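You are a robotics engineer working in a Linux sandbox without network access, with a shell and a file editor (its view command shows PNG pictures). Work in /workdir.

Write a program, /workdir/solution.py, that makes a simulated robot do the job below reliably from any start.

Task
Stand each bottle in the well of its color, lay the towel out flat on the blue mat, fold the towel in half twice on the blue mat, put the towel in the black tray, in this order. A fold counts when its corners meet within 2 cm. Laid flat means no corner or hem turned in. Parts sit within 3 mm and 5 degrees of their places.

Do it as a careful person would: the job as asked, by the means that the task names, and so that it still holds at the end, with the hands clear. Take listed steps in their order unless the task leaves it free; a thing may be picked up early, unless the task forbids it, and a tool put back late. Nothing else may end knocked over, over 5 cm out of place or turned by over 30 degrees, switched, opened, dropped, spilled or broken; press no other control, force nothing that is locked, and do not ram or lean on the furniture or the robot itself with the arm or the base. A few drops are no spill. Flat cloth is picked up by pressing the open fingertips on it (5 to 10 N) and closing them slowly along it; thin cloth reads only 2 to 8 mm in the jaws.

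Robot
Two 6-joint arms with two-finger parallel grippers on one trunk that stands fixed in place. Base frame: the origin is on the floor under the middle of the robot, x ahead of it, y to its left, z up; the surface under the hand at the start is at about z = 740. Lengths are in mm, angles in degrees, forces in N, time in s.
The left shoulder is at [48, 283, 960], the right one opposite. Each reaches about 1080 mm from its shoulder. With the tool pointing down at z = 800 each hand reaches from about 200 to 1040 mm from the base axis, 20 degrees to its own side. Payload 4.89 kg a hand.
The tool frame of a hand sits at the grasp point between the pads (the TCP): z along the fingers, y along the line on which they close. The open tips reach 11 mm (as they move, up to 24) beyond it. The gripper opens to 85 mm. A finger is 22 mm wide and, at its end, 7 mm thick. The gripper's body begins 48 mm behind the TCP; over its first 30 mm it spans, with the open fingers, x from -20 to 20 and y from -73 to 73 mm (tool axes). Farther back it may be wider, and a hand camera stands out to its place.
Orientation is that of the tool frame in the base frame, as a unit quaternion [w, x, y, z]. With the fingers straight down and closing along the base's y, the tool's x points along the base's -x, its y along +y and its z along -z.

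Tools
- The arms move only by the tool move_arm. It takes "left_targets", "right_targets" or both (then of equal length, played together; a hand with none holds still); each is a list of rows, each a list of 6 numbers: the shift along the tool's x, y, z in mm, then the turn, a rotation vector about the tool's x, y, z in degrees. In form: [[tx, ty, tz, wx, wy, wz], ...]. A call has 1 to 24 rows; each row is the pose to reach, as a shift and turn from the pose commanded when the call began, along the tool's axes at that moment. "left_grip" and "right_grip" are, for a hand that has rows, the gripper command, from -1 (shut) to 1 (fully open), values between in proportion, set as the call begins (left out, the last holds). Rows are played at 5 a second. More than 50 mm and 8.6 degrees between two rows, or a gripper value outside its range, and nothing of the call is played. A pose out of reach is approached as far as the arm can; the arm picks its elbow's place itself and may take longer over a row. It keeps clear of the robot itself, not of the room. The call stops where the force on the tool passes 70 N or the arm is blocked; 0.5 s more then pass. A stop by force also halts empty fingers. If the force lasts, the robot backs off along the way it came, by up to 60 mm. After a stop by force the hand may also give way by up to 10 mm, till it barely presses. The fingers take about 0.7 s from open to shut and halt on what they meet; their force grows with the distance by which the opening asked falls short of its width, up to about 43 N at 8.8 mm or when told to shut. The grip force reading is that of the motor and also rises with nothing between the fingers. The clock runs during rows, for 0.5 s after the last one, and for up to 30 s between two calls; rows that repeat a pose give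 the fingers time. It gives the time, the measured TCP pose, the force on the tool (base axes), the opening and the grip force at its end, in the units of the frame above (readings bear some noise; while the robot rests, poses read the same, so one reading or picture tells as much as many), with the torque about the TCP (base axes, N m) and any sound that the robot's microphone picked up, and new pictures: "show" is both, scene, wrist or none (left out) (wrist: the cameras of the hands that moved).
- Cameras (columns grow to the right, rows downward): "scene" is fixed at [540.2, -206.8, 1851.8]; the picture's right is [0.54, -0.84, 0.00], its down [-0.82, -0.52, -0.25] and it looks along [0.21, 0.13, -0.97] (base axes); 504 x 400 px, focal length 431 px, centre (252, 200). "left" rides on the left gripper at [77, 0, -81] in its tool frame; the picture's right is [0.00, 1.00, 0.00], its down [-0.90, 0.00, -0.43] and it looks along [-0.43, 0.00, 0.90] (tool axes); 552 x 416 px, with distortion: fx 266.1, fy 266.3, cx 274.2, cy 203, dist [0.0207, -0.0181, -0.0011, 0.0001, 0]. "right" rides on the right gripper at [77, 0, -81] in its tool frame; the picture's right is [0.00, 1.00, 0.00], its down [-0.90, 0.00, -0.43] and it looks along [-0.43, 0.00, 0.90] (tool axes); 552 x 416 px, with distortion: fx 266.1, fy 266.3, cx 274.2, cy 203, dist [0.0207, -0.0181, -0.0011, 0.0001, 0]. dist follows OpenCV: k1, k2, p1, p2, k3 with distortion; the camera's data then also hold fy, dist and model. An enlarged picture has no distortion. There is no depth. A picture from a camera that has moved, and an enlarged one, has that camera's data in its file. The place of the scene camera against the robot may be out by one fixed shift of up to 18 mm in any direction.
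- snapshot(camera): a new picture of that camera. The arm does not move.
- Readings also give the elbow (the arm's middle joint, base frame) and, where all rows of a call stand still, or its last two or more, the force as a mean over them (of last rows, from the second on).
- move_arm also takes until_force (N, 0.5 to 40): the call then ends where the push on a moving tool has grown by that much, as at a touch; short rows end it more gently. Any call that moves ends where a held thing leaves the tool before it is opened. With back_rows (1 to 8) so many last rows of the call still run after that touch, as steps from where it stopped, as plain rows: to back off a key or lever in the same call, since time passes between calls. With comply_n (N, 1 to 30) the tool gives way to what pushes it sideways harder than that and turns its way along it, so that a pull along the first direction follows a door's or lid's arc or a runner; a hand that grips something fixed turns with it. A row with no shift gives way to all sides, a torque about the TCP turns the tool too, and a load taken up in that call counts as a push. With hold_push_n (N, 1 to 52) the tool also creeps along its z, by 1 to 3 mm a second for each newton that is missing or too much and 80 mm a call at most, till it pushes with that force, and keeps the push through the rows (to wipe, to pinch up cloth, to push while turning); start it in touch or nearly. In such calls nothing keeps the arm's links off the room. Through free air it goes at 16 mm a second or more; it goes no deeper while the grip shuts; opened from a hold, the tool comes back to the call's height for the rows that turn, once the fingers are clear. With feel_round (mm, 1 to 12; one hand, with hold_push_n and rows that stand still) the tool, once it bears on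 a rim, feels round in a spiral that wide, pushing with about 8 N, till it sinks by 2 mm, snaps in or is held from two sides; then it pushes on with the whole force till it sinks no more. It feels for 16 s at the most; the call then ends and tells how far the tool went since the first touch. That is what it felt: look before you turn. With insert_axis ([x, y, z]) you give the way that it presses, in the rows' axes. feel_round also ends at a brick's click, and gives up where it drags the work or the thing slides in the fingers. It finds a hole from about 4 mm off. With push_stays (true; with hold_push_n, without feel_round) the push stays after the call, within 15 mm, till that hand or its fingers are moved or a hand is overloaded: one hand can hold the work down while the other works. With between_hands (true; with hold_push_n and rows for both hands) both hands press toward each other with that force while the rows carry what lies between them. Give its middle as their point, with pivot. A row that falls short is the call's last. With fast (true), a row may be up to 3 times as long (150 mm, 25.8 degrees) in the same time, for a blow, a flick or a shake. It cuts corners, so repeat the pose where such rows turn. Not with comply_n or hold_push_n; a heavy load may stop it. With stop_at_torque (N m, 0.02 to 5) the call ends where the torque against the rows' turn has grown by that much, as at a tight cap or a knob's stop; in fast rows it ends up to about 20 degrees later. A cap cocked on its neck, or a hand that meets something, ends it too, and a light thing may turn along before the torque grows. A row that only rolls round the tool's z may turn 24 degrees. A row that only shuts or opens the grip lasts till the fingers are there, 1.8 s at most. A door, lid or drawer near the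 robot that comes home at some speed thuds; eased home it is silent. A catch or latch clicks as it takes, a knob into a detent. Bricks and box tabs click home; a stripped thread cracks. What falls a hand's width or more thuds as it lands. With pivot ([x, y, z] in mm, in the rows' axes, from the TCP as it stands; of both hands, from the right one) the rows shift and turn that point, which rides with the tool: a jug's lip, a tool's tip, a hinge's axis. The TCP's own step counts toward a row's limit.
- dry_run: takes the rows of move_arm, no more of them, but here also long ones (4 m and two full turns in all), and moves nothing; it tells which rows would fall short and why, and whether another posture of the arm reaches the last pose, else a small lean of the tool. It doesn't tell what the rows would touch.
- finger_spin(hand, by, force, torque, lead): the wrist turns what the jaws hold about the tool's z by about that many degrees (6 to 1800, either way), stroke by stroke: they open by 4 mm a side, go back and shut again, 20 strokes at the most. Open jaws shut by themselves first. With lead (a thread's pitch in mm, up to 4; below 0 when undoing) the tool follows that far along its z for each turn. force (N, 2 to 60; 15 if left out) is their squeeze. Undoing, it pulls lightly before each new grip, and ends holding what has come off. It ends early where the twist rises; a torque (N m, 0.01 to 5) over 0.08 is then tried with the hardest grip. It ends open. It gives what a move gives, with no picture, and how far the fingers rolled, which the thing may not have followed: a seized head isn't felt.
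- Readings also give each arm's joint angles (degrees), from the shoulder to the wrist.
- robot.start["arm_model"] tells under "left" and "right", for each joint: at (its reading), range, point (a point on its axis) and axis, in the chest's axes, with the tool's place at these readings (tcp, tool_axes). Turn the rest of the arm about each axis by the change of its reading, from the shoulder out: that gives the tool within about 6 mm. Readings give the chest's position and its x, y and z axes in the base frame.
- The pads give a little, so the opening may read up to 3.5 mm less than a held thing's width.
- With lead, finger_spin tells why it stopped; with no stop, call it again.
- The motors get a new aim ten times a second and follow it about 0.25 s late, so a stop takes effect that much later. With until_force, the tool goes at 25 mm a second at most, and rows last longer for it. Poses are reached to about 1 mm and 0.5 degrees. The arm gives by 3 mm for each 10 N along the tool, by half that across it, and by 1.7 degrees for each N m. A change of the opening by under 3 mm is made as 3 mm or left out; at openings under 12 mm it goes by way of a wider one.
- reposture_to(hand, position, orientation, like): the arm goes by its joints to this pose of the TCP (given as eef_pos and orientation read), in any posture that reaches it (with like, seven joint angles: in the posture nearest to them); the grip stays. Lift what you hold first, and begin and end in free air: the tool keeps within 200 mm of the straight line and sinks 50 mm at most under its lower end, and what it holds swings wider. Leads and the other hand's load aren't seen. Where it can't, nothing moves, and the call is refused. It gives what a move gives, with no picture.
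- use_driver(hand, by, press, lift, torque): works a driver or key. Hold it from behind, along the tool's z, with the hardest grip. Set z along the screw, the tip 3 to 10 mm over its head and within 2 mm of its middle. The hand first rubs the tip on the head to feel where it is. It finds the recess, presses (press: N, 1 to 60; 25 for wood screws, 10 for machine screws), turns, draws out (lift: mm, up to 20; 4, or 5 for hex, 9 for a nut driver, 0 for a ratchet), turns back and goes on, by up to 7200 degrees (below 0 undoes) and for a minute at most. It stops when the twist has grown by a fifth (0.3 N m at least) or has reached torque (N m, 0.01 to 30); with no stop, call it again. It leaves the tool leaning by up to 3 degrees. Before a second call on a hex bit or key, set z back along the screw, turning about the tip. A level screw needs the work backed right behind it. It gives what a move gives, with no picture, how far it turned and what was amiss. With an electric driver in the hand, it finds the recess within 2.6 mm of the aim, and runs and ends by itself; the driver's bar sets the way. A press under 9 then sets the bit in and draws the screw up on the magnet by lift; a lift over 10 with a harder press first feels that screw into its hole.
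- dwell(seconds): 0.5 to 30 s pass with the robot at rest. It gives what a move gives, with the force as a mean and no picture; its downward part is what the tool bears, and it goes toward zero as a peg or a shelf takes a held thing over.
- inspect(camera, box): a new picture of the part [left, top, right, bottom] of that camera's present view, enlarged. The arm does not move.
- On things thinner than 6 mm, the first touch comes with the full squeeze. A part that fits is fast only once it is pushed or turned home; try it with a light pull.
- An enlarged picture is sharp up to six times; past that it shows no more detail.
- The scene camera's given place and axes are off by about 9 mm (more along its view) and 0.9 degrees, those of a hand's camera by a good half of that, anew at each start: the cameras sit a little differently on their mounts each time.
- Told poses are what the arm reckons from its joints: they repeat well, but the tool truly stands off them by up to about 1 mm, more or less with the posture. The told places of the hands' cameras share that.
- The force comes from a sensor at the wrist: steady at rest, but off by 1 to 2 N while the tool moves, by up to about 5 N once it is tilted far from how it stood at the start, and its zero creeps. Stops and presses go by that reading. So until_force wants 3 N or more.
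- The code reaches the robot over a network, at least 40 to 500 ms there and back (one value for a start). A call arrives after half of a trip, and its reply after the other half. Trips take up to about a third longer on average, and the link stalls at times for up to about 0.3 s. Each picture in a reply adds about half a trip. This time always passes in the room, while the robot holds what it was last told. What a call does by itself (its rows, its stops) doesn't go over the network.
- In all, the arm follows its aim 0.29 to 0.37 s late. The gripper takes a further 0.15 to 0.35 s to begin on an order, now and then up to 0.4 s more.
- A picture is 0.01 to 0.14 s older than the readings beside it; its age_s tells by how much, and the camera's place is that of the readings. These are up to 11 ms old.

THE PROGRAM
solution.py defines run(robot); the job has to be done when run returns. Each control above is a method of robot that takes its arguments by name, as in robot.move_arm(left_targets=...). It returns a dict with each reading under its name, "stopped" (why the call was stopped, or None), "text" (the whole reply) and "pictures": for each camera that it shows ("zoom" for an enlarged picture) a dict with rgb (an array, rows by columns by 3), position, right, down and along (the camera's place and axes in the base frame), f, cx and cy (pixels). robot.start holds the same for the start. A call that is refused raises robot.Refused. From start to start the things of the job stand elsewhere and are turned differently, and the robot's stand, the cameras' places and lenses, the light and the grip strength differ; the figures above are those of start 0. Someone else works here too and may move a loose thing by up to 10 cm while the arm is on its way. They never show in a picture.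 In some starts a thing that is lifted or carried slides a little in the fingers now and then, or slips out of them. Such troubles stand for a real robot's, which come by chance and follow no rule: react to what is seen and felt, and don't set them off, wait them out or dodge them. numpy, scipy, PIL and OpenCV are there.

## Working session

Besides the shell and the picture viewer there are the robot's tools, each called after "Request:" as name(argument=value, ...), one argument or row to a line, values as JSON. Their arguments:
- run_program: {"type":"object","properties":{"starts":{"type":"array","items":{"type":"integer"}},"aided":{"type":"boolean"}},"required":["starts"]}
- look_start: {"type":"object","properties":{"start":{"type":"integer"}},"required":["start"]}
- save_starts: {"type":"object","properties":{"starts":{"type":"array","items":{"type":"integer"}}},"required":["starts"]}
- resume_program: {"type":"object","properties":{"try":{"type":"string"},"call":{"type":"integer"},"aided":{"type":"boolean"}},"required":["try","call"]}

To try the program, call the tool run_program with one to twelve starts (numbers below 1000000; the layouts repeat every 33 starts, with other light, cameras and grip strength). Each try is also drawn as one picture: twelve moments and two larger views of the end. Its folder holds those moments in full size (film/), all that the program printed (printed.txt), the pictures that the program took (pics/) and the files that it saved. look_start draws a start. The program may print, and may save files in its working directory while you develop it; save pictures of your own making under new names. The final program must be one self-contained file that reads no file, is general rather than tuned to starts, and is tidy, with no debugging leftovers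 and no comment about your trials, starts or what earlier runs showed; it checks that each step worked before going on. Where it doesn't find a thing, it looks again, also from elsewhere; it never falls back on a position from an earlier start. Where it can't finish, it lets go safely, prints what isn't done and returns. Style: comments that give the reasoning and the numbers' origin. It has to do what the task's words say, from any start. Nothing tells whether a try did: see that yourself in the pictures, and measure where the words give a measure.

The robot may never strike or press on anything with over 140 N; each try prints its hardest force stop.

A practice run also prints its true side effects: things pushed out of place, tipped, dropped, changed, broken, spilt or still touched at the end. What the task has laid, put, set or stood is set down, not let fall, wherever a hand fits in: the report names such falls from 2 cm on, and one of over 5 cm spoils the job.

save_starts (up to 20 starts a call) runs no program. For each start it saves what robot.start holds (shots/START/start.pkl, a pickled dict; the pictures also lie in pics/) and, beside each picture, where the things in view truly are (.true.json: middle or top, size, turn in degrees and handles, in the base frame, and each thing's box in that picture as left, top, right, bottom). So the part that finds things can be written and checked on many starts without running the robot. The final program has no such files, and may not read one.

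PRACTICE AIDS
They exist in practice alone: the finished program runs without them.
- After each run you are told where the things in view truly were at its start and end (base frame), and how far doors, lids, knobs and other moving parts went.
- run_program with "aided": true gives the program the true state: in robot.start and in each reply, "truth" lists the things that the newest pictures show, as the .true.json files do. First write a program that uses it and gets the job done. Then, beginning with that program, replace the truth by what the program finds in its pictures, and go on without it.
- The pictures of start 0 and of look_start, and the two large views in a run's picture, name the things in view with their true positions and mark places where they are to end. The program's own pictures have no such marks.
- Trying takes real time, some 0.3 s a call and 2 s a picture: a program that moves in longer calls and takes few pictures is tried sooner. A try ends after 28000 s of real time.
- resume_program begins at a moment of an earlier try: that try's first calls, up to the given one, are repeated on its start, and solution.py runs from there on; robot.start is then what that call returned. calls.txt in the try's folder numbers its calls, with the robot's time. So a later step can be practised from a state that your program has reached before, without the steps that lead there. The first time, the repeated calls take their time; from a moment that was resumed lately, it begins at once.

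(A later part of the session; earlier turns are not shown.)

```bash
cd /workdir/dev; cat parts/60_cloth.py
```

```text
# ---------------------------------------------------------------- handling cloth

class Spoiled(Exception):
    """The towel is not as the next move needs it: it has to be put down and looked at anew."""


def tip_pose(xy, z, yaw, tilt, width):
    """The hand with the middle of its fingertips over `xy` and their lowest edges at height z.
    It leans about the line on which the fingers close, so that both touch."""
    axes = tool_axes(yaw, tilt)
    return Pose(at_height(xy, z + FINGER_HALF * abs(axes[2, 0])) - tip_reach(width) * axes[:, 2], axes)


# Cloth buckles readily along its threads but badly on the bias. So a corner is pinched square to a
# hem: FLAP is left between that hem and the outer finger, END between the other and their middle.
PINCH, FLAP, END = 48.0, 9.0, 14.0
DEEP = FLAP + PINCH / 2
NEAR, ASIDE = -162.0, 12.0      # place of the flat towel's near hem from the mat's middle: away from the caddy


def edge_pose(xy, z, inward, tilt, width):
    """The same with the tips leaned `inward` and their lowest edges on `xy`."""
    return tip_pose(xy + inward * FINGER_HALF * np.cos(np.radians(tilt)), z, heading(inward), tilt, width)


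class Cloth:
    """Looking at the towel, and what the hands can do to it."""

    PUSH = 8.0     # the task advises 5 to 10 N for pinching up cloth

    def __init__(self, bench):
        self.bench, self.body = bench, bench.body
        self.holding = set()

    @property
    def mat(self):
        return self.bench.poses["mat"][:2]

    # ---- looking

    def allowed(self, xy):
        bench = self.bench
        on_table = (xy[..., 0] > bench.near_edge + 4) & (xy[..., 0] < self.mat[0] + MAT_SIZE[0] / 2 + 25)
        return (on_table | bench.inside("tray", TRAY_SIZE, xy, 40)) & ~bench.inside("caddy", CADDY_SIZE, xy, 15)

    def outline(self, view, about=None, margin=60.0, z=MAT_Z + 2 * LAYER):
        """The towel in a view: near the points `about`, or anywhere on the table."""
        if about is None:
            about = self.mat + [[-200, -600], [220, 650]]
        about = np.reshape(about, (-1, 2))
        return Outline(view, about.min(0) - margin, about.max(0) + margin, self.allowed, z)

    def look(self):
        """The whole towel, from the scene camera, or from a hand where that does not show it all."""
        self.bench.park([hand for hand in HANDS if hand not in self.holding], rest=1)
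        whole = self.body.view("scene")
        rough = self.outline(whole)
        about = rough.points if rough else self.mat + [[-200, -250], [200, 550]]
        frame = grid(*np.stack([about.min(0) - 40, about.max(0) + 40], 1))
        best = self.outline(self.body.close_up(whole, at_height(frame, MAT_Z)), about)
        if not self.holding and not (best and best.open_share() > 0.9 and best.centre[1] < self.mat[1] + 250):
            best = self.look_closer(best)
        if not best:
            raise Spoiled("the towel was not found")
        noted(best)  #DEV
        return best

    def look_closer(self, best):
        for spot in ([best.centre] if best else []) + [self.mat + [0, y] for y in (0, 380, -380)]:
            hand = "left" if spot[1] > self.mat[1] - 100 else "right"
            self.bench.park([other for other in HANDS if other != hand])
            outline = self.outline(self.bench.look_from({hand: (spot[0] + 10, spot[1], 1060, 0)})[hand])
            if outline and (outline.open_share() > 0.9 or not best or outline.area > best.area):
                best = outline
            if best and best.open_share() > 0.8:
                break
        return best

    def corner_seen(self, hand, corner, within):
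        """A corner as the hand's camera shows it now, or None."""
        outline = self.outline(self.body.view(hand), corner.point + 30 * corner.inward, 100)
        near = [c for c in outline.corners if dist(c.point, corner.point) < within and c.inward @ corner.inward > 0.7]
        seen = min(near, key=lambda c: dist(c.point, corner.point) - 20 * c.score, default=None)
        log("near look", hand, corner.point, corner.score, "->", seen and (seen.point, round(seen.angle), round(seen.score, 2)))  #DEV
        return seen

    # ---- planning

    def fits(self, hand, pose, width):
        """Gap round the hand at this pose; negative if it cannot come down there."""
        arm = self.body.arms[hand]
        if not (arm.reaches(pose) and arm.reaches(pose.backed(70))):
            return -1.0
        return self.bench.clearance(pose.point + hand_points(width) @ pose.axes.T)

    def best_touch(self, hand, options, width):
        """The best pose for pressing the fingertips on the cloth, and its option; None if there is
        none. An option is a spot, a yaw, a cost, and the turn that the roll joint must have left."""
        best, best_cost = None, np.inf
        for option, tilt in itertools.product(options, (0, 12, -12, 24, -24, 36, -36)):
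            xy, yaw, cost, turn = option[:4]
            pose = tip_pose(xy, float(self.bench.surface_z(xy)) + LAYER, yaw, tilt, width)
            room = self.fits(hand, pose, width) if cost + abs(tilt) < best_cost else -1.0
            if room > 5:
                roll = self.body.arms[hand].posture(pose)[3]
                total = cost + abs(tilt) + 4 * max(0, 20 - room) + 4 * max(0, abs(roll - turn) - 130) + abs(roll) / 20
                if total < best_cost:
                    best, best_cost = (pose, option), total
        return best

    def touch_pose(self, hand, xy, width):
        """A pose for pressing on this spot at any yaw, or None."""
        best = self.best_touch(hand, [(xy, yaw, 0, 0) for yaw in range(-150, 180, 30)], width)
        return best and best[0]

    # ---- doing

    def approach(self, poses, width, look=True):
        """Brings the fingers 70 mm above these poses, from where the cameras show what they will meet."""
        if self.bench.travel({hand: pose.backed(70) for hand, pose in poses.items()}, height=920.0,
                             widths=dict.fromkeys(poses, width), rest=1, show="wrist" if look else None):
            raise Spoiled("the hand did not get to the towel")

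    def press(self, hands, push):
        """Lets the fingertips creep down till they all press with about this force."""
        for _ in range(5):
            self.body.stay(hands, rows=4, hold_push_n=push)
            if all(-self.body.force(hand) @ self.body.pose(hand).axes[:, 2] > 0.7 * push for hand in hands):
                return
        raise Spoiled("the fingers found nothing to press on")

    def touch(self, poses, push):
        """Comes down along the fingers, which leaves the cloth where it is, and presses."""
        if self.body.move({hand: [pose.backed(by) for by in (55, 15, 2)] for hand, pose in poses.items()}, step=20, rest=1):
            raise Spoiled("the hand was stopped on its way down")
        self.press(list(poses), push)

    def pinch(self, poses, width):
        """Closes the pressing fingers bit by bit: they go no deeper while they shut, yet their
        tips move out by up to 6 mm, and the push has to follow."""
        self.touch(poses, self.PUSH)
        self.holding |= set(poses)
        for opening in np.linspace(width, 0, int(np.ceil(width / 14)) + 1)[1:]:
            self.body.stay(list(poses), hold_push_n=self.PUSH, widths=dict.fromkeys(poses, opening))
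        self.check_hold("the fingers closed on nothing")

    def check_hold(self, otherwise):
        """A pinch of cloth reads 1.2 mm or more; empty fingers read none."""
        if min(self.body.width(hand) for hand in self.holding) < 0.7:
            raise Spoiled(otherwise)

    def carry(self, paths, **options):
        """Moves with the towel in hand, and makes sure that it is still there."""
        stopped = self.body.move(paths, **options)
        if stopped and "until_force" not in options:
            raise Spoiled(stopped)
        self.check_hold("the towel slipped from the fingers")
        return stopped

    def span(self):
        return dist(*(self.body.pose(hand).tip for hand in HANDS))

    def pull_taut(self, apart):
        """Draws the hands toward these poses till the towel pulls. Returns their distance, less the
        8 mm that they run on while the stop takes effect."""
        taut = self.carry(apart, step=4, until_force=3.5)
        log("span", self.span() - 8, taut)  #DEV
        if not taut:
            raise Spoiled("the towel never came taut")
        return self.span() - 8

    def let_go(self, hands, width=45.0):
        self.body.stay(hands, rows=2, widths=dict.fromkeys(hands, width))
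        self.withdraw(hands)

    def release(self, beyond):
        """Opens and moves on to these poses: the inner fingers push over what the pinch had
        gathered, lest it fall back as a pleat."""
        self.body.stay(list(beyond), rows=2, widths=dict.fromkeys(beyond, 24.0))
        self.body.move(beyond, step=8)
        self.withdraw(list(beyond))

    def withdraw(self, hands, **options):
        self.holding -= set(hands)
        self.body.move({hand: [self.body.pose(hand).backed(by) for by in (30, 70)] for hand in hands}, step=20, **options)

    def wipe(self, strokes, push, step=4.0):
        """Presses the fingertips on the cloth and drags its top layer along: hand -> (pose, shift)."""
        self.touch({hand: pose for hand, (pose, _) in strokes.items()}, push)
        self.body.move({hand: self.body.pose(hand).shifted(at_height(shift, 0.0)) for hand, (_, shift) in strokes.items()},
                       step=step, rest=1, hold_push_n=push)
        self.body.move({hand: self.body.pose(hand).shifted(15 * UP) for hand in strokes}, step=10)

    def shifted_tips(self, shift):
        """The holding hands with their fingertips shifted alike."""
        poses = {hand: self.body.pose(hand) for hand in HANDS if hand in self.holding}
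        return {hand: self.body.arms[hand].leaning(pose.tip + shift, self.body.arms[hand].coordinates(pose)[6])
                for hand, pose in poses.items()}

    def put_down(self, on_mat=False):
        """Lets down whatever the hands may still hold, and frees them. The opening does not
        prove a hand empty, so none opens before it is down."""
        hands = [hand for hand in HANDS if hand in self.holding]
        if not hands:
            return
        tips = np.array([self.body.pose(hand).tip for hand in hands])
        middle, below = tips.mean(0), at_height(tips, MAT_Z + 20)
        if on_mat or middle[2] > MAT_Z + 150 or self.bench.clearance(below) < 45 or below[:, 0].min() < self.bench.near_edge + 30:
            self.bench.park([hand for hand in HANDS if hand not in hands])
            high = max(middle[2], 1000.0 if len(hands) == 2 else 1150.0)    # from one hand it hangs longer
            way = [at_height(middle, high), at_height(self.mat + [40, 100], high), at_height(self.mat + [-90, 100], MAT_Z + 20)]
        else:
            way = [at_height(middle, min(middle[2], MAT_Z + 20))]
        for point in way:       # one call each, as a call ends where the towel leaves a hand
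            for _ in range(2):
                now = np.mean([self.body.pose(hand).tip for hand in hands], axis=0)
                if dist(now, point) > 8:
                    self.body.move(self.shifted_tips(point - now), step=30)
        self.let_go(hands)
```

```bash
cd /workdir/dev; cat parts/75_hem.py; cat parts/90_run.py
```

```text
# ---------------------------------------------------------------- laying it flat, and the first fold

class Hem:
    """The towel held by the two ends of its near long hem. The fingers close square to the hem,
    so that what they gather is a straight pleat which spreads out again when they open."""

    YAW = -90.0                     # the right hand's camera then stays off the bottles

    def __init__(self, cloth):
        self.cloth, self.bench, self.body = cloth, cloth.bench, cloth.body

    # ---- judging

    @staticmethod
    def sides(corners):
        """Lengths of the right, far, left and near side, less what they are on a flat towel."""
        return np.array([dist(corners[k].point, corners[(k + 1) % 4].point) - TOWEL_SIZE[k % 2] for k in range(4)])

    def is_open(self, outline):
        """All four corners show, and it lies on the mat: the rest can be wiped out."""
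        corners = outline.four_corners()
        return (min(corner.score for corner in corners) > 0.5 and outline.area > 0.85 * TOWEL_SIZE.prod()
                and (np.abs(self.sides(corners)) < 40).all() and abs(outline.box()[0][2]) < 12
                and self.bench.inside("mat", MAT_SIZE, outline.points).all())

    def is_flat(self, outline):
        """A corner or hem that is turned in takes away a sharp, striped corner or at least 15 mm
        of the towel's length or breadth. A smooth one measures 98 % of its area."""
        corners = outline.four_corners()
        return (self.is_open(outline) and min(corner.score for corner in corners) > 0.7
                and self.sides(corners).min() > -10 and (outline.extents() - TOWEL_SIZE).min() > -14
                and outline.area > 0.96 * TOWEL_SIZE.prod())

    def overhangs(self, outline):
        return np.sum(outline.points[:, 0] < self.bench.near_edge + 12) > 150

    # ---- moves

    def draw_onto_mat(self, outline):
        """Presses the shut fingertips on the two far corners and slides them to their places. The
        fingers hold the cloth better than the mat does, and the rest of the towel trails behind."""
        _, far_right, far_left, _ = outline.four_corners()
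        half = dist(far_left.point, far_right.point) / 2
        poses, shifts = {}, {}
        for hand, corner in (("left", far_left), ("right", far_right)):
            goal = self.cloth.mat + [NEAR + TOWEL_SIZE[0], ASIDE + SIDE[hand] * (half + 2)]
            shifts[hand] = goal - corner.point
            best = self.cloth.best_touch(hand, [(goal - [16, SIDE[hand] * 24], yaw, 0, 0) for yaw in around(30, 30)], 0.0)
            if not best:
                raise Spoiled("the far hem is out of reach")
            poses[hand] = best[0].shifted(at_height(-shifts[hand], 0.0))
        log("wipe", shifts)  #DEV
        self.cloth.approach(poses, 0.0)
        for hand, corner in (("left", far_left), ("right", far_right)):
            if not self.cloth.outline(self.body.view(hand), poses[hand].tip[:2], 100).covers(poses[hand].tip[:2]):
                raise Spoiled("the towel has been moved")
        self.cloth.wipe({hand: (poses[hand], shifts[hand]) for hand in HANDS}, self.cloth.PUSH, step=7)

    def way(self, span, *stations):
        """Both hands, `span` apart, through stations (x from the near hem's place, height)."""
        def pose(hand, x, z):
            xy = self.cloth.mat + [NEAR + x, ASIDE + SIDE[hand] * span / 2]
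            return self.body.arms[hand].leaning(at_height(xy, MAT_Z + z), self.YAW, toward=0.0)

        return {hand: [pose(hand, x, z) for x, z in stations] for hand in HANDS}

    def lift(self, span, *stations):
        rise, way = self.cloth.shifted_tips(40 * UP), self.way(span, *stations)
        self.cloth.carry({hand: [rise[hand], *way[hand]] for hand in HANDS}, step=25, rest=4)

    def fold(self, outline):
        """Pinched up at both ends of its long middle line and lifted, the towel hangs in two equal
        halves, 124 mm below the fingers. It is then laid down with its hems toward the robot."""
        near_right, far_right, far_left, near_left = outline.four_corners()
        ends = {"left": [near_left, far_left], "right": [near_right, far_right]}
        self.cloth.approach(self.middle_grips(ends), PINCH)
        seen = {hand: [self.cloth.corner_seen(hand, corner, 15) for corner in ends[hand]] for hand in HANDS}
        if not all(corner and corner.score > 0.4 for corners in seen.values() for corner in corners):
            raise Spoiled("the towel has been moved")
        self.cloth.pinch(self.middle_grips(seen), PINCH)
        peek(self.body, "pinched")  #DEV
        span = self.cloth.span() - 1
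        self.lift(span, (110, 165), (-10, 165))
        peek(self.body, "hanging")  #DEV
        self.cloth.carry(self.way(span, (-12, 128), (60, 55), (100, 24), (124, 12)), step=16, rest=1)
        peek(self.body, "down")  #DEV
        self.cloth.release({hand: path[0] for hand, path in self.way(span, (154, 14)).items()})

    def middle_grips(self, ends):
        poses = {}
        for hand, (near, far) in ends.items():
            along = unit(far.point - near.point)
            spot = (near.point + far.point) / 2 - SIDE[hand] * END * left_of(along)
            poses[hand] = tip_pose(spot, MAT_Z + LAYER, heading(along) + self.YAW, 0, PINCH)
        return poses
# ---------------------------------------------------------------- the whole job

TOWEL_STEPS = ("lay the towel flat", "fold it once", "fold it a second time", "put it in the tray")


class TowelJob:
    """Looks at the towel before every move and does the next step only if the last one shows as
    done. Whatever goes wrong, it starts over by laying the towel flat."""

    ROUNDS = 60

    def __init__(self, bench):
        self.bench, self.cloth = bench, Cloth(bench)
        self.spreader, self.hem, self.folder = Spreader(self.cloth), Hem(self.cloth), Folder(self.cloth)
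        self.done = 0       # steps seen to be done
        self.tried = 0      # steps carried out
        self.attempts = []  # to get it flat, since the last fold or heap

    def run(self):
        for _ in range(self.ROUNDS):
            try:
                if self.advance():
                    return
            except Spoiled as trouble:
                log("SPOILED", trouble)  #DEV
                self.cloth.put_down()
        raise GiveUp("too many tries")

    def advance(self):
        """One look and one move. True once the towel lies folded in the tray."""
        tried = self.tried
        if tried == 4 and self.folder.is_in_tray():
            self.done = 4
            return True
        outline = self.cloth.look()
        if tried == 3 and self.folder.is_quarter(outline):
            self.done, move = 3, self.folder.put_in_tray
        elif tried == 2 and self.folder.is_half(outline):
            self.done, move = 2, self.folder.fold
        elif self.hem.is_flat(outline):
            self.done, move, self.attempts = 1, self.hem.fold, []
        else:
            self.done, move = 0, self.flatten
        log("== step", self.done, move.__qualname__, f"#{_CALLS[0]}")  #DEV
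        STEP_HOOK(self)  #DEV
        self.tried = self.done
        move(outline)
        self.tried = self.done + 1
        return False

    def flatten(self, outline):
        """The mildest remedy that the towel's state allows, unless that has just failed twice."""
        if self.hem.overhangs(outline) and self.attempts[-2:] != ["draw", "draw"]:
            self.attempts.append("draw")
            self.hem.draw_onto_mat(outline)
        elif self.attempts.count("lay") < 2 and (corners := self.spreader.long_hem(outline)):
            self.attempts.append("lay")
            self.spreader.lay_again(corners)
        else:
            self.attempts = []
            self.spreader.open_heap(outline)
        log("did", self.attempts[-1:] or "heap")  #DEV


def run(robot):
    robot = Spy(robot)  #DEV
    bench = Bench(Body(robot))
    bench.survey()
    left_over = BottleSorter(bench).run()
    dump_bench(bench)  #DEV
    log("== bottles done", left_over, f"#{_CALLS[0]}")  #DEV
    job = TowelJob(bench)
    job.run()
    log("== all done", f"#{_CALLS[0]}")  #DEV
    bench.park()
```

```bash
cd /workdir/dev; cat parts/20_motion.py; cat parts/05_dev.py; cat xp.py; cat r2.py; cat mk.sh; cat r_all.py
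```

```text
# ---------------------------------------------------------------- arms

HANDS = ("left", "right")
SIDE = {"left": 1.0, "right": -1.0}
FINGERS_DOWN = np.diag([-1.0, 1.0, -1.0])
CAMERA_IN_TOOL = np.array([77.0, 0.0, -81.0])
OPEN = 85.0
FINGER_HALF = 11.0


class Pose(NamedTuple):
    point: np.ndarray
    axes: np.ndarray

    def shifted(self, by):
        return Pose(self.point + by, self.axes)

    def raised_to(self, z):
        return Pose(at_height(self.point, z), self.axes)

    def backed(self, by):
        return self.shifted(-by * self.axes[:, 2])

    @property
    def tip(self):
        """Where the fingers end when they are shut."""
        return self.point + tip_reach(0) * self.axes[:, 2]


def tip_reach(width):
    """How far the fingers end beyond the TCP at this opening, found by touching the mat."""
    return float(np.interp(width, [0, 30, 45, 60, OPEN], [25, 24, 22.5, 19.4, 11]))


def tool_axes(yaw, tilt=0.0, toward=None):
    """Fingers down with the camera on the side opposite to the heading `yaw`, then leaned so
    that the tips point `tilt` degrees toward the heading `toward` (by default `yaw`)."""
    axis = at_height(-left_of(polar(yaw if toward is None else toward)), 0.0)
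    return rotation(axis * tilt) @ rotation(UP * yaw) @ FINGERS_DOWN


def turn_between(a, b):
    """Rotation vector (degrees) of the shortest turn from direction a to direction b."""
    axis = np.cross(a, b)
    return unit(axis) * np.degrees(np.arctan2(np.linalg.norm(axis), np.dot(a, b)))


class Arm:
    """Reach of one arm in its working posture (elbow up), from the robot's own arm model."""

    def __init__(self, hand, start):
        model = start["arm_model"][hand]
        joints, axes = np.array(model["point"], float), np.array(model["axis"], float)
        self.base = np.array(start["chest position"], float) + joints[0]
        self.sideways = (joints[5] - joints[0]) @ axes[1]       # of the wrist from the arm's plane
        self.stretch = sum(np.linalg.norm(np.cross(joints[b] - joints[a], axes[1])) for a, b in ((1, 3), (3, 4)))
        self.wrist = abs((joints[6] - joints[5]) @ axes[5])
        self.hand = abs((model["tcp"] - joints[5]) @ axes[6])

    def posture(self, pose):
        """Heading of the arm's plane, length of the stretched part, and the last two joints."""
        z = pose.axes[:, 2]
        centre = pose.point - self.hand * z - self.base
        radius = max(np.hypot(*centre[:2]), abs(self.sideways) + 1)
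        plane = heading(centre) - np.degrees(np.arcsin(self.sideways / radius))
        across = at_height(left_of(polar(plane)), 0.0)
        link = unit(np.cross(z, across))
        length = np.linalg.norm(centre - across * self.sideways - link * self.wrist)
        roll = np.degrees(np.arctan2(pose.axes[:, 1] @ link, -pose.axes[:, 0] @ link))
        return plane, length, np.degrees(np.arccos(z @ across)), roll

    def reaches(self, pose, spare=12.0):
        """With `spare` mm left in the elbow, clear of the wrist's dead points and the roll's stops."""
        _, length, bend, roll = self.posture(pose)
        return 260 < length < self.stretch - spare and 22 < bend < 158 and abs(roll) < 165

    def nearest(self, pose):
        """The pose, drawn in toward the shoulder as far as it takes to reach it."""
        inward = at_height(unit((self.base - pose.point)[:2]), 0.0)
        return pose.shifted(inward * max(0.0, 1.1 * (self.posture(pose)[1] - self.stretch + 25)))

    def leaning(self, tip, yaw, toward=None):
        """The pose with the shut fingers' tips at this point, leaned away from the shoulder (or
        `toward` a heading) as little as it takes to reach it: 45 degrees add 140 mm at the table
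        and 220 mm high above it."""
        for tilt in range(0, 65, 5):
            axes = tool_axes(yaw, tilt, heading(tip - self.base) if toward is None else toward)
            pose = Pose(tip - tip_reach(0) * axes[:, 2], axes)
            if self.posture(pose)[1] < self.stretch - 25:
                break
        return self.nearest(pose)

    def coordinates(self, pose):
        """Point, lean and yaw. The yaw is counted so that a straight blend of two such
        vectors never takes the roll joint across its stop."""
        lean = turn_between(-UP, pose.axes[:, 2])
        yaw = heading(-(rotation(-lean) @ pose.axes)[:, 0])
        plane, _, _, roll = self.posture(pose)
        near = plane - roll
        return np.r_[pose.point, lean, near + wrap(yaw - near)]

    @staticmethod
    def pose(coordinates):
        return Pose(coordinates[:3], rotation(coordinates[3:6]) @ tool_axes(coordinates[6]))


class Body:
    """The robot: moves in the base frame, and pictures with the cameras' measured fixes."""

    def __init__(self, robot):
        self.robot = robot
        self.state = robot.start
        self.arms = {hand: Arm(hand, robot.start) for hand in HANDS}
        self.fixes = {camera: np.zeros(6) for camera in MOUNT_ERROR}
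        self.gains = {}

    def pose(self, hand):
        w, x, y, z = self.state[hand + "_orientation"]
        return Pose(np.array(self.state[hand + "_eef_pos"], float), Rotation.from_quat([x, y, z, w]).as_matrix())

    def width(self, hand):
        return self.state[hand + "_width"]

    def force(self, hand):
        return np.array(self.state[hand + "_force"], float)

    def _rows(self, paths, step, turn):
        """Cuts the paths (lists of poses, equally long) into rows of at most `step` mm and `turn` degrees."""
        knots = {hand: np.array([self.arms[hand].coordinates(p) for p in [self.pose(hand), *path]])
                 for hand, path in paths.items()}
        counts = 1
        for k in knots.values():
            change = np.diff(k, axis=0)
            angle = np.linalg.norm(change[:, 3:6], axis=1) + np.abs(change[:, 6])
            need = np.maximum(np.linalg.norm(change[:, :3], axis=1) / step, angle / turn)
            counts = np.maximum(counts, np.ceil(need - 1e-6).astype(int))
        times = np.concatenate([i + np.arange(1, n + 1) / n for i, n in enumerate(counts)])
        if len(times) > 2:      # ease into the end, so that the arm does not swing past it
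            times = np.r_[times[:-1], times[-1] - 0.3 * (times[-1] - times[-2]), times[-1]]
        return {hand: [Arm.pose(np.array([np.interp(t, np.arange(len(k)), c) for c in k.T])) for t in times]
                for hand, k in knots.items()}

    def move(self, paths, step=45.0, turn=8.0, rest=0, widths=None, show=None, **options):
        """Moves each hand to its pose, or through its list of poses, and waits `rest` rows.
        Returns why the robot stopped early, or None."""
        paths = {hand: [path] if isinstance(path, Pose) else list(path) for hand, path in paths.items()}
        rows = {hand: r + r[-1:] * rest for hand, r in self._rows(paths, step, turn).items()}
        for hand, width in (widths or {}).items():
            options[hand + "_grip"] = float(np.clip(2 * width / OPEN - 1, -1, 1))
        origin = {hand: self.pose(hand) for hand in rows}
        total = len(next(iter(rows.values())))
        for first in range(0, total, 24):
            call = dict(options)
            for hand, (point, axes) in origin.items():
                part = rows[hand][first:first + 24]
                call[hand + "_targets"] = [[*map(float, (p.point - point) @ axes), *map(float, rotvec(axes.T @ p.axes))]
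                                           for p in part]
                origin[hand] = part[-1]
            if show and first + 24 >= total:
                call["show"] = show
            self.state = self.robot.move_arm(**call)
            log_state(self, {h: r[-1].point for h, r in rows.items()}, options)  #DEV
            if self.state["stopped"]:
                return self.state["stopped"]
            if "hold_push_n" not in options and any(dist(self.pose(h).point, origin[h].point) > 12 for h in rows):
                return "out of reach"
        return None

    def stay(self, hands, rows=1, **options):
        """Rows that stand still: to open or shut the fingers, or to press."""
        return self.move({hand: self.pose(hand) for hand in hands}, rest=rows - 1, **options)

    def settle(self, hand, pose, within=0.7):
        """Makes up for the millimetre or so by which a move falls beside its aim."""
        for _ in range(2):
            if dist(self.pose(hand).point, pose.point) > within:
                self.move({hand: pose}, rest=1)

    def view(self, camera):
        """The picture that came with the last move, or else a new one."""
        picture = (self.state.get("pictures") or {}).get(camera)
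        if picture is None:
            picture = self.robot.snapshot(camera=camera)["pictures"][camera]
        return self._view(camera, picture)

    def _view(self, camera, picture):
        view = View(camera, picture, self.fixes[camera], self.gains.get(camera))
        self.gains[camera] = view.gain
        keep_view(view, picture, self)  #DEV
        return view

    def close_up(self, whole, points):
        """An enlarged picture of the part of the view `whole` in which these points lie."""
        pixels = whole.project(points).reshape(-1, 2)
        size = np.array(whole.labels.shape[::-1], float)
        half = size / 2 * np.clip((np.ptp(pixels, axis=0) / size).max(), 1 / 6, 1)
        middle = np.clip((pixels.min(0) + pixels.max(0)) / 2, half, size - half)
        box = [int(round(c)) for c in (*(middle - half), *(middle + half))]
        return self._view(whole.camera, self.robot.inspect(camera=whole.camera, box=box)["pictures"]["zoom"])


def hand_points(width):
    """Points on the outside of a hand (tool frame): fingers, their links, body and camera."""
    parts = [grid([-11, 0, 11], side * (width / 2 + np.array([0, thick])), [z])
             for side in (-1, 1) for z, thick in ((22, 7), (10, 9), (-2, 11), (-14, 14))]
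    parts += [grid([-15, 0, 15], side * (width / 2 + np.linspace(0, thick, 4)), [z])
              for side in (-1, 1) for z, thick in ((-24, 20), (-36, 28))]
    parts.append(grid([-20, 0, 20], np.linspace(-68, 68, 12), [-48, -63, -78]))
    parts.append(grid(np.linspace(-38, 38, 7), np.linspace(-38, 38, 7), [-80, -110, -140]))
    parts.append(CAMERA_IN_TOOL + grid([-24, -12, 0, 12, 24], [-24, -12, 0, 12, 24], [-30, -10, 10]))
    return np.concatenate(parts).astype(float)
import time as _time, pickle as _pickle
_T0 = _time.time()
_NV = [0]
LOGFILE = "log.txt"
np.set_printoptions(precision=1, suppress=True, linewidth=220)


def log(*a):
    if LOGFILE is None:
        print(*a)
        return
    with open(LOGFILE, "a") as f:
        print(*a, file=f)


_CALLS = [0]


def log_state(b, aims, options):
    r = b.state
    extra = [l for l in r["text"].split("\n") if not l.startswith(("clock", "left", "right", "chest"))]
    log(f"  [#{_CALLS[0]} {r['clock']:.1f}s/{_time.time() - _T0:.0f}]",
        *[f"{h[0].upper()}{np.array(r[h + '_eef_pos'])} e{np.array(r[h + '_eef_pos']) - aims[h]} F{np.array(r[h + '_force'])} w{r[h + '_width']}"
          + (f" T{100 * np.array(r[h + '_ft_torque']) @ b.pose(h).axes} lev{np.degrees(b.pose(h).axes[2, 1]):.2f}" if "hold_push_n" in options else "") for h in aims],
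        {k: (round(v, 2) if isinstance(v, float) else v) for k, v in options.items()} or "", extra or "")


class DevStop(BaseException):
    pass


LIMIT = [1e9]


def keep_view(view, picture, b):
    _NV[0] += 1
    view.number = _NV[0]
    if _time.time() - _T0 > LIMIT[0]:
        raise DevStop()
    log(f"  view {_NV[0]} {view.camera}")
    with open(f"v{_NV[0]:03d}.pkl", "wb") as f:
        _pickle.dump(dict(camera=view.camera, picture=picture, fix=b.fixes[view.camera], gain=view.gain,
                          state={**{k: v for k, v in b.state.items() if k != "pictures"}, "truth": _TRUTH[0]}), f)


def truth(b, name):
    for t in _TRUTH[0] or []:
        if name in t["name"]:
            return t.get("own_corners") or (t.get("centre") or t.get("top"), t.get("yaw"), t.get("tilt"))
    return ''


_TRUTH = [None]


class Spy:
    def __init__(self, robot):
        self._r, self.start, self.Refused = robot, robot.start, robot.Refused

    def __getattr__(self, name):
        def call(**k):
            _CALLS[0] += 1
            r = getattr(self._r, name)(**k)
            if r.get("truth"):
                _TRUTH[0] = r["truth"]
            return r
        return call


def tlog(note, *more):
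    for t in _TRUTH[0] or []:
        if t["name"] == "towel":
            c = np.array(t["own_corners"])
            d = np.linalg.norm(c[:, None] - c[None], axis=2)
            return log(f"T #{_CALLS[0]} {note}", c.astype(int).tolist(), t["lies_open"], t["top_z"], "d01 %.0f d23 %.0f d03 %.0f d12 %.0f max %.0f" % (d[0, 1], d[2, 3], d[0, 3], d[1, 2], d.max()), *more)
    log(f"T #{_CALLS[0]} {note} no truth", *more)


def peek(body, note):
    if _TRUTH[0] is not None:
        body.robot.snapshot(camera="scene")
        tlog(note)


def dump_bench(bench):
    _pickle.dump(dict(fixes=bench.body.fixes, poses=bench.poses, near_edge=bench.near_edge, bottles={c: tuple(b) for c, b in bench.bottles.items()},
                      arm_model=bench.body.robot.start["arm_model"]), open("bench.pkl", "wb"))


MAX_STEPS = [14]


def STEP_HOOK(job):
    MAX_STEPS[0] -= 1
    if MAX_STEPS[0] < 0:
        raise DevStop()


def noted(outline):
    if outline:
        tlog("look", f"v{outline.view.number} area {outline.area / TOWEL_SIZE.prod():.3f} open {outline.open_share():.2f}", *outline.box(), outline.extents().min(0), outline.extents().max(0), [(*c.point.round().astype(int).tolist(), round(c.score, 1)) for c in outline.corners])


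SHOTS = [False]


def shot(body, note):
    if SHOTS[0]:
        for hand in SHOTS[0]:
            body._view(hand, body.robot.snapshot(camera=hand)["pictures"][hand])
        tlog(note)
# helpers for experiments (appended after the dev build)
def resume(robot, folder, calls=0):
    robot = Spy(robot); _CALLS[0] = calls
    d = _pickle.load(open(f"/workdir/runs/{folder}/bench.pkl", "rb"))
    robot.start.setdefault("arm_model", d["arm_model"])
    body = Body(robot); bench = Bench(body)
    body.fixes = d["fixes"]; bench.poses = d["poses"]; bench.bottles = {c: Bottle(*b) for c, b in d["bottles"].items()}
    bench.near_edge = d.get("near_edge", bench.poses["mat"][0] - 208)
    dump_bench(bench)
    return body, bench

P = lambda *p: np.array(p, float)
import os
def claim(n):
    for k in range(n):
        try:
            os.close(os.open(f"/workdir/dev/claims/{k}", os.O_CREAT | os.O_EXCL)); return k
        except FileExistsError: pass
    return 0

def true_corners():
    return np.array([t for t in _TRUTH[0] if t["name"] == "towel"][0]["own_corners"], float)

def snap(body, hand, note=""):
    v = body._view(hand, body.robot.snapshot(camera=hand)["pictures"][hand]); tlog(note, f"v{v.number}"); return v
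def fold2(job, W=45.0, tilt=32.0, WL=45.0, inset=7.0, up=8.0, roll=0, high=14, aim=1.5, end=130):
    cloth, body, bench, f = job.cloth, job.cloth.body, job.bench, job.folder
    log("variant", dict(W=W, tilt=tilt, WL=WL, up=up, roll=roll, high=high))
    outline = cloth.look()
    nr, fr, fl, nl = (c.point for c in outline.four_corners())
    along = -left_of(unit(nl - nr + fl - fr)); middle = (nr + fr + fl + nl) / 4
    hem, fold = outline.side_at(middle, -along), outline.side_at(middle, along)
    poses = {"right": edge_pose(hem, MAT_Z, along, tilt, W), "left": tip_pose(fold - inset * along, MAT_Z + 2 * LAYER, heading(along), 0, WL)}
    bench.travel({h: p.backed(70) for h, p in poses.items()}, height=920.0, widths={"right": W, "left": WL}, rest=1)
    cloth.pinch({"left": poses["left"]}, WL)
    body.move({"left": body.pose("left").shifted(up * UP), "right": edge_pose(hem, MAT_Z + 30, along, tilt, W)}, step=15, rest=2, show="wrist")
    e = hem_offset(body.view("right"), hem, -along, 20); tlog("left pinched", e)
    hem = hem - e * along
    body.move({"right": [edge_pose(hem + aim * along, MAT_Z + LAYER / 2, along, tilt, W).backed(b) for b in (15, 2)]}, step=10, rest=1)
    cloth.press(["right"], 8.0); snap(body, "right", "touch")
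    cloth.holding |= set(HANDS)
    for k in np.linspace(1, 0, int(np.ceil(W / 14)) + 1)[1:]:
        body.stay(["right"], hold_push_n=8.0, widths={"right": W * k})
    snap(body, "right", "pinched"); log("widths", body.width("left"), body.width("right"), "span", cloth.span())
    now = {h: body.pose(h) for h in HANDS}
    mid = np.mean([p.tip for p in now.values()], 0); square = rotation(-heading(along) * UP)
    def at(h, station, r):
        axes = rotation([-r, 0, 0]) @ square @ now[h].axes
        return Pose(station + at_height(square @ (now[h].tip - mid), 0.0) - tip_reach(0) * axes[:, 2], axes)
    st = lambda y, z: at_height(cloth.mat + [-85, end - y], MAT_Z + z)
    way = lambda *s: {h: [at(h, p, r) for p, r in s] for h in HANDS}
    cloth.carry(way((at_height(mid, MAT_Z + 110), 0), (st(235, 215), 0)), step=22, rest=4)
    snap(body, "right", "hanging")
    cloth.carry(way((st(222, 170), 0), (st(110, 75 + (high - 14) / 2), roll * 0.6), (st(45, 14 + high), roll), (st(0, high), roll)), step=16, rest=1)
    snap(body, "right", "down")
    if roll:
        body.stay(HANDS, rows=2, widths=dict.fromkeys(HANDS, 20.0)); peek(body, "opened")
        cloth.withdraw(HANDS)
    else:
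        cloth.release({h: p[0] for h, p in way((st(-30, 14), 0)).items()})
    cloth.look()

def run(robot):
    body, bench = resume(robot, "044_start12", 168)
    job = TowelJob(bench)
    V = [dict(), dict(roll=50, high=24)]
    try: fold2(job, **V[claim(len(V))])
    except Spoiled as e: log("SPOILED", e)
#!/bin/bash
cd /workdir/dev; cat xp.py $1 > /tmp/runner.py; python3 build.py dev /tmp/runner.py
_run = run
def run(robot):
    MAX_STEPS[0] = 12
    LIMIT[0] = 2700
    try: _run(robot)
    except DevStop: print("dev stop")
    except GiveUp as e: print("gave up", e)
```

```bash
cd /workdir/dev; cat parts/35_cloth_vision.py; cat raw.py; cat views.py; ls /workdir; ls /workdir/runs 2>/dev/null | tail -30
```

```text
# ---------------------------------------------------------------- seeing the towel

TOWEL_SIZE = np.array([296.0, 396.0])   # measured lying flat; the stripes run the long way
LAYER = 1.2                             # thickness of the cloth, by feel
STRIPE_INSET = 15.0                     # the outer stripes run 11.5 and 18.5 mm from the long hems


def is_beige(rgb):
    """The towel's ground: its red is 1.06 of its green and 1.25 of its blue. The arms are greyer."""
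    red, green, blue = np.moveaxis(rgb, -1, 0)
    return (red > 0.96 * green) & (red < 1.2 * green) & (red > 1.13 * blue) & (red < 1.55 * blue) & (red > 70)


def is_pale(rgb):
    """The mat's and the table's red is 0.7 of their green: this limit lies half way to the
    towel's, and so marks a blurred hem in its middle."""
    return (rgb[..., 0] > 0.93 * rgb[..., 1]) & (rgb[..., 0] > 48)


class Corner(NamedTuple):
    point: np.ndarray
    inward: np.ndarray      # halves its angle
    hem: np.ndarray         # along the side that has a stripe beside it: the long hem
    angle: float
    score: float            # 1 if it looks like one of the towel's own corners, 0 if not at all

    @property
    def across(self):
        """Square to the long hem, into the cloth."""
        return left_of(self.hem) * np.sign(cross(self.hem, self.inward))

    @property
    def short_hem(self):
        return 2 * (self.inward @ self.hem) * self.inward - self.hem


class Outline:
    """The towel as one view shows it from above, on a grid of millimetres from `low` to `high`.
    `allowed` tells where it can lie: the floor, the caddy and the card are beige too."""

    def __init__(self, view, low, high, allowed, z):
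        self.view, self.low, self.z = view, np.floor(low), z
        xy = np.stack(np.meshgrid(*[np.arange(a, b) for a, b in zip(self.low, high)]), -1)
        colors = view.color_at(at_height(xy, z))
        usable = allowed(xy) & (view.label_at(at_height(xy, z)) != UNSEEN)
        sure = cv2.morphologyEx((is_beige(colors) & usable).astype(np.uint8), cv2.MORPH_OPEN, disc(3))
        self.beige = is_pale(colors) & usable & (cv2.dilate(sure, disc(13)) > 0)
        # The stripes are as blue as the mat and 6 mm wide: closing the gaps takes them in.
        count, parts = cv2.connectedComponents(cv2.morphologyEx(self.beige.astype(np.uint8), cv2.MORPH_CLOSE, disc(13)))
        # What else is pale on the table has no stripes.
        sizes = np.minimum(np.bincount(parts[sure > 0], minlength=count),
                           30 * np.bincount(parts[colors[..., 2] > colors[..., 0]], minlength=count))
        sizes[0] = 0
        self.points, self.corners, self.area = np.zeros((0, 2)), [], 0.0
        if sizes.max() > 1000:
            contour = max(cv2.findContours((parts == sizes.argmax()).astype(np.uint8), cv2.RETR_EXTERNAL,
                                           cv2.CHAIN_APPROX_NONE)[0], key=len)
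            self._trace(contour[:, 0].astype(float) + self.low)

    def _trace(self, points):
        """Spaces the outline's points evenly, anticlockwise, and finds its corners."""
        points = sum(np.roll(points, k, 0) for k in range(-2, 3)) / 5
        signed = cross(points, np.roll(points, -1, 0)).sum() / 2
        points = points if signed > 0 else points[::-1]
        lengths = np.r_[0, np.cumsum(np.linalg.norm(np.diff(points, axis=0), axis=1))]
        points = np.stack([np.interp(np.arange(lengths[-1]), lengths, c) for c in points.T], 1)
        self.normals = -left_of(unit(np.roll(points, -4, 0) - np.roll(points, 4, 0)))
        self.points, self.area = points + 0.5 * self.normals, abs(signed) + len(points) / 2
        self.centre = (points.min(0) + points.max(0)) / 2
        ahead, behind = unit(np.roll(points, -24, 0) - points), unit(np.roll(points, 24, 0) - points)
        angles = np.degrees(np.arctan2(cross(ahead, behind), (ahead * behind).sum(1))) % 360
        sharpest = np.min([np.roll(angles, k) for k in range(-22, 23)], 0)
        self.corners = [self._corner(i) for i in np.flatnonzero((angles == sharpest) & (angles < 140))]

    def _corner(self, index):
        tip = self.points[index]
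        sides = [self.points.take(index + way * np.arange(5, 36), 0, mode="wrap") for way in (1, -1)]
        a, b = (unit(side[-12:].mean(0) - side[:12].mean(0)) for side in sides)
        angle = np.degrees(np.arctan2(cross(a, b), a @ b)) % 360
        if not 30 < angle < 150:
            return Corner(tip, unit(sides[0][-1] + sides[1][-1] - 2 * tip), a, angle, 0.0)
        meeting = sides[0].mean(0) + a * cross(sides[1].mean(0) - sides[0].mean(0), b) / cross(a, b)
        blunt = dist(meeting, tip)
        score, hem, _ = max((self._striped(meeting, a, b), a, 0), (self._striped(meeting, b, a), b, 1), key=lambda s: s[0])
        score *= np.interp(abs(angle - 90), [15, 45], [1, 0.3]) * np.interp(blunt, [5, 14], [1, 0.3])
        return Corner(meeting if blunt < 6 else tip, unit(a + b), hem, angle, float(score))

    def _beige_share(self, points):
        u, v = np.rint(points - self.low).astype(int).T
        return self.beige[v.clip(0, len(self.beige) - 1), u.clip(0, self.beige.shape[1] - 1)].mean()

    def _striped(self, corner, hem, other):
        """How well the cloth shows a stripe at its proper distance from this side of a corner."""
        def beige(insets):
            spots = grid(np.arange(7, 42, 2), insets)
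            return self._beige_share(corner + other * (spots[:, 1:] / abs(cross(hem, other))) + hem * spots[:, :1])

        return max(beige([inset - 7]) * (1 - beige([inset])) * beige([inset + 9, inset + 18])
                   for inset in STRIPE_INSET + around(5, 1))

    def stripe_runs_on(self, corner):
        """How much of a corner's stripe still shows 110 to 190 mm on, from 0 to 1."""
        steps = np.arange(110, 190, 2.0)[:, None]
        lines = [corner.point + corner.across * (STRIPE_INSET + shift) + steps * turned(corner.hem, turn)
                 for shift, turn in grid(around(8, 2), around(10, 1))]
        return max((1 - self._beige_share(line)) * self._beige_share(line + 12 * corner.across)
                   * self._beige_share(line - 8 * corner.across) for line in lines)

    def __bool__(self):
        return bool(self.area > 2500)

    def open_share(self):
        """Share of the outline that borders on the bare table or mat, and not on something in the way."""
        labels = [self.view.label_at(at_height(self.points + self.normals * out, self.z)) for out in (5, 12)]
        return float(np.isin(labels, (TABLE, MAT)).any(0).mean())

    def extreme(self, direction):
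        return self.points[np.argmax(self.points @ direction)]

    def corner_near(self, point, within):
        near = [corner for corner in self.corners if dist(corner.point, point) < within]
        return min(near, key=lambda corner: dist(corner.point, point) - 15 * corner.score, default=None)

    def covers(self, point):
        return bool(self) and cv2.pointPolygonTest(self.points.astype(np.float32), tuple(map(float, point)), True) > -5

    def box(self):
        """The smallest rectangle round it: pose (x, y, turn within 45 degrees) and size."""
        turn = wrap(cv2.minAreaRect(self.points.astype(np.float32))[2], 90)
        points = turned(self.points, -turn)
        return np.r_[turned((points.min(0) + points.max(0)) / 2, turn), turn], np.ptp(points, axis=0)

    def extents(self):
        """Its extents along the two sides of that rectangle (columns), at 13 stations (rows)."""
        pose, size = self.box()
        points = local(self.points, pose)
        return np.array([[np.ptp(points[np.abs(points[:, 1 - k] - share * size[1 - k]) < 4, k]) for k in (0, 1)]
                         for share in np.linspace(-0.4, 0.4, 13)])

    def four_corners(self):
        """Near right, far right, far left, near left; those that are blunt score nothing."""
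        found = []
        for outward in polar(self.box()[0][2] + np.array([-135, -45, 45, 135])):
            tip = self.extreme(outward)
            found.append(self.corner_near(tip, 12) or Corner(tip, -outward, left_of(outward), 180.0, 0.0))
        return found

    def side_at(self, point, outward, half_length=10.0):
        """Where the outline crosses the line through `point` in the direction `outward`."""
        offsets = self.points - point
        near = (np.abs(cross(outward, offsets)) < half_length) & (self.normals @ outward > 0.3)
        return point + outward * np.median(offsets[near] @ outward) if near.any() else None


def strip_of(view, middle, outward, along, across, z):
    """Colors of a straight strip of the table: one row for each offset in `along` the edge
    through `middle`, one column for each offset in `across` it, outward."""
    xy = middle + along[:, None, None] * left_of(outward) + across[None, :, None] * outward
    return view.color_at(at_height(xy, z))


def hem_offset(view, middle, outward, half_length, reach=25.0, z=MAT_Z + LAYER):
    """How far outward of `middle` the cloth ends, or None if no straight edge shows there."""
    along, across = around(half_length, 1.0), around(reach, 0.25)
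    cloth = is_pale(strip_of(view, middle, outward, along, across, z))
    share = cloth.mean(0)
    if share[:8].mean() < 0.6 or share[-8:].mean() > 0.2:
        return None
    return float(across[np.flatnonzero(share > 0.5 * share[:8].mean())[-1]])


def ledge(view, hem, outward, half_length, reach=24.0):
    """Width of the bare strip between a hem and the edge of a layer that lies on it, or 0. Seen
    from outside, that edge shows as a step from its dark side to its lit top."""
    across = -np.arange(1.0, reach, 0.25)
    colors = strip_of(view, hem, outward, around(half_length, 1.0), across, MAT_Z + 2 * LAYER)
    light = cv2.GaussianBlur(np.log(colors[..., 0] + 10), (0, 0), 1.5)
    steps = np.median(light[:, 6:] - light[:, :-6], axis=0)
    log("ledge", np.round(steps[6:].max(), 3), -across[9 + steps[6:].argmax()], np.round(np.sort(steps[6:])[-12], 3))  #DEV
    return float(-across[9 + steps[6:].argmax()]) if steps[6:].max() > 0.12 else 0.0
# raw.py run cols scale n n n ... [box=l,t,r,b]: the program's own pictures
import sys,pickle,numpy as np,cv2
a=[x for x in sys.argv[4:] if '=' not in x]; box=[x for x in sys.argv[4:] if '=' in x]
ims=[]
for n in a:
    run,n=n.split(':') if ':' in n else (sys.argv[1],n)
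    run=run if 'start' in run else '%s_start%s'%tuple(run.split('s'))
    im=pickle.load(open(f'../runs/{run}/v{int(n):03d}.pkl','rb'))['picture']['rgb'][...,:3]
    if box: l,t,r,b=map(int,box[0][4:].split(',')); im=im[t:b,l:r]
    s=float(sys.argv[3]); im=cv2.resize(np.ascontiguousarray(im),None,fx=s,fy=s,interpolation=cv2.INTER_CUBIC)
    if ims: im=cv2.resize(im,ims[0].shape[1::-1])
    cv2.putText(im,f'{run[:3]}s{run[9:]}:{n}',(3,12),0,0.42,(255,255,0),1); ims.append(im)
c=int(sys.argv[2])
while len(ims)%c: ims.append(np.zeros_like(ims[0]))
cv2.imwrite('../pics/m.png',np.vstack([np.hstack(ims[i:i+c]) for i in range(0,len(ims),c)])[...,::-1])
# usage: views.py cols run:view ...   -> pics/m.png, views from above with the true corners
import sys
from vv import *
def sheet(items,cols,cell=1.7,box=None):
    ims=[]
    for it in items:
        run,n=it.rsplit(':',1)
        run=run if 'start' in run else '%s_start%s'%tuple(run.split('s'))
        v=load(f'../runs/{run}/v{int(n):03d}.pkl'); b=pickle.load(open(f'../runs/{run}/bench.pkl','rb'))
        mx,my=b['poses']['mat'][:2]
        t=[t for t in v.state['truth'] or [] if t['name']=='towel']
        c=np.array(t[0]['own_corners']) if t else None
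        cy=my+30 if c is None else (c[:,1].max()+c[:,1].min())/2
        low,high=np.array([mx-240,cy-290]),np.array([mx+210,cy+290])
        im=np.clip(ortho(v,low[0],high[0],low[1],high[1],cell,745.),0,255).astype(np.uint8).copy()
        px=lambda p:(int(round((high[1]-p[1])/cell)),int(round((high[0]-p[0])/cell)))
        if c is not None:
            for k,p in enumerate(c):
                cv2.circle(im,px(p),4,(255,0,0),1); cv2.putText(im,str(k),tuple(np.add(px(p),(5,-3))),0,0.4,(255,255,0),1)
        cv2.putText(im,it+(f" {t[0]['lies_open']}" if t else ''),(3,12),0,0.42,(255,255,255),1)
        ims.append(im)
    while len(ims)%cols: ims.append(np.zeros_like(ims[0]))
    out=np.vstack([np.hstack(ims[i:i+cols]) for i in range(0,len(ims),cols)])
    cv2.imwrite('../pics/m.png',out[...,::-1])
if __name__=='__main__':
    sheet(sys.argv[2:],int(sys.argv[1]))
dev
pics
runs
shots
solution.py
start0
043_start10
043_start11
043_start12
043_start13
043_start2
043_start3
043_start4
043_start5
043_start6
043_start9
044_start12
045_start0
045_start1
045_start10
045_start12
045_start14
045_start15
045_start16
045_start18
045_start3
045_start5
045_start7
045_start9
046_start12
047_start12
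048_start12
049_start12
050_start12
051_start12
052_start12
```

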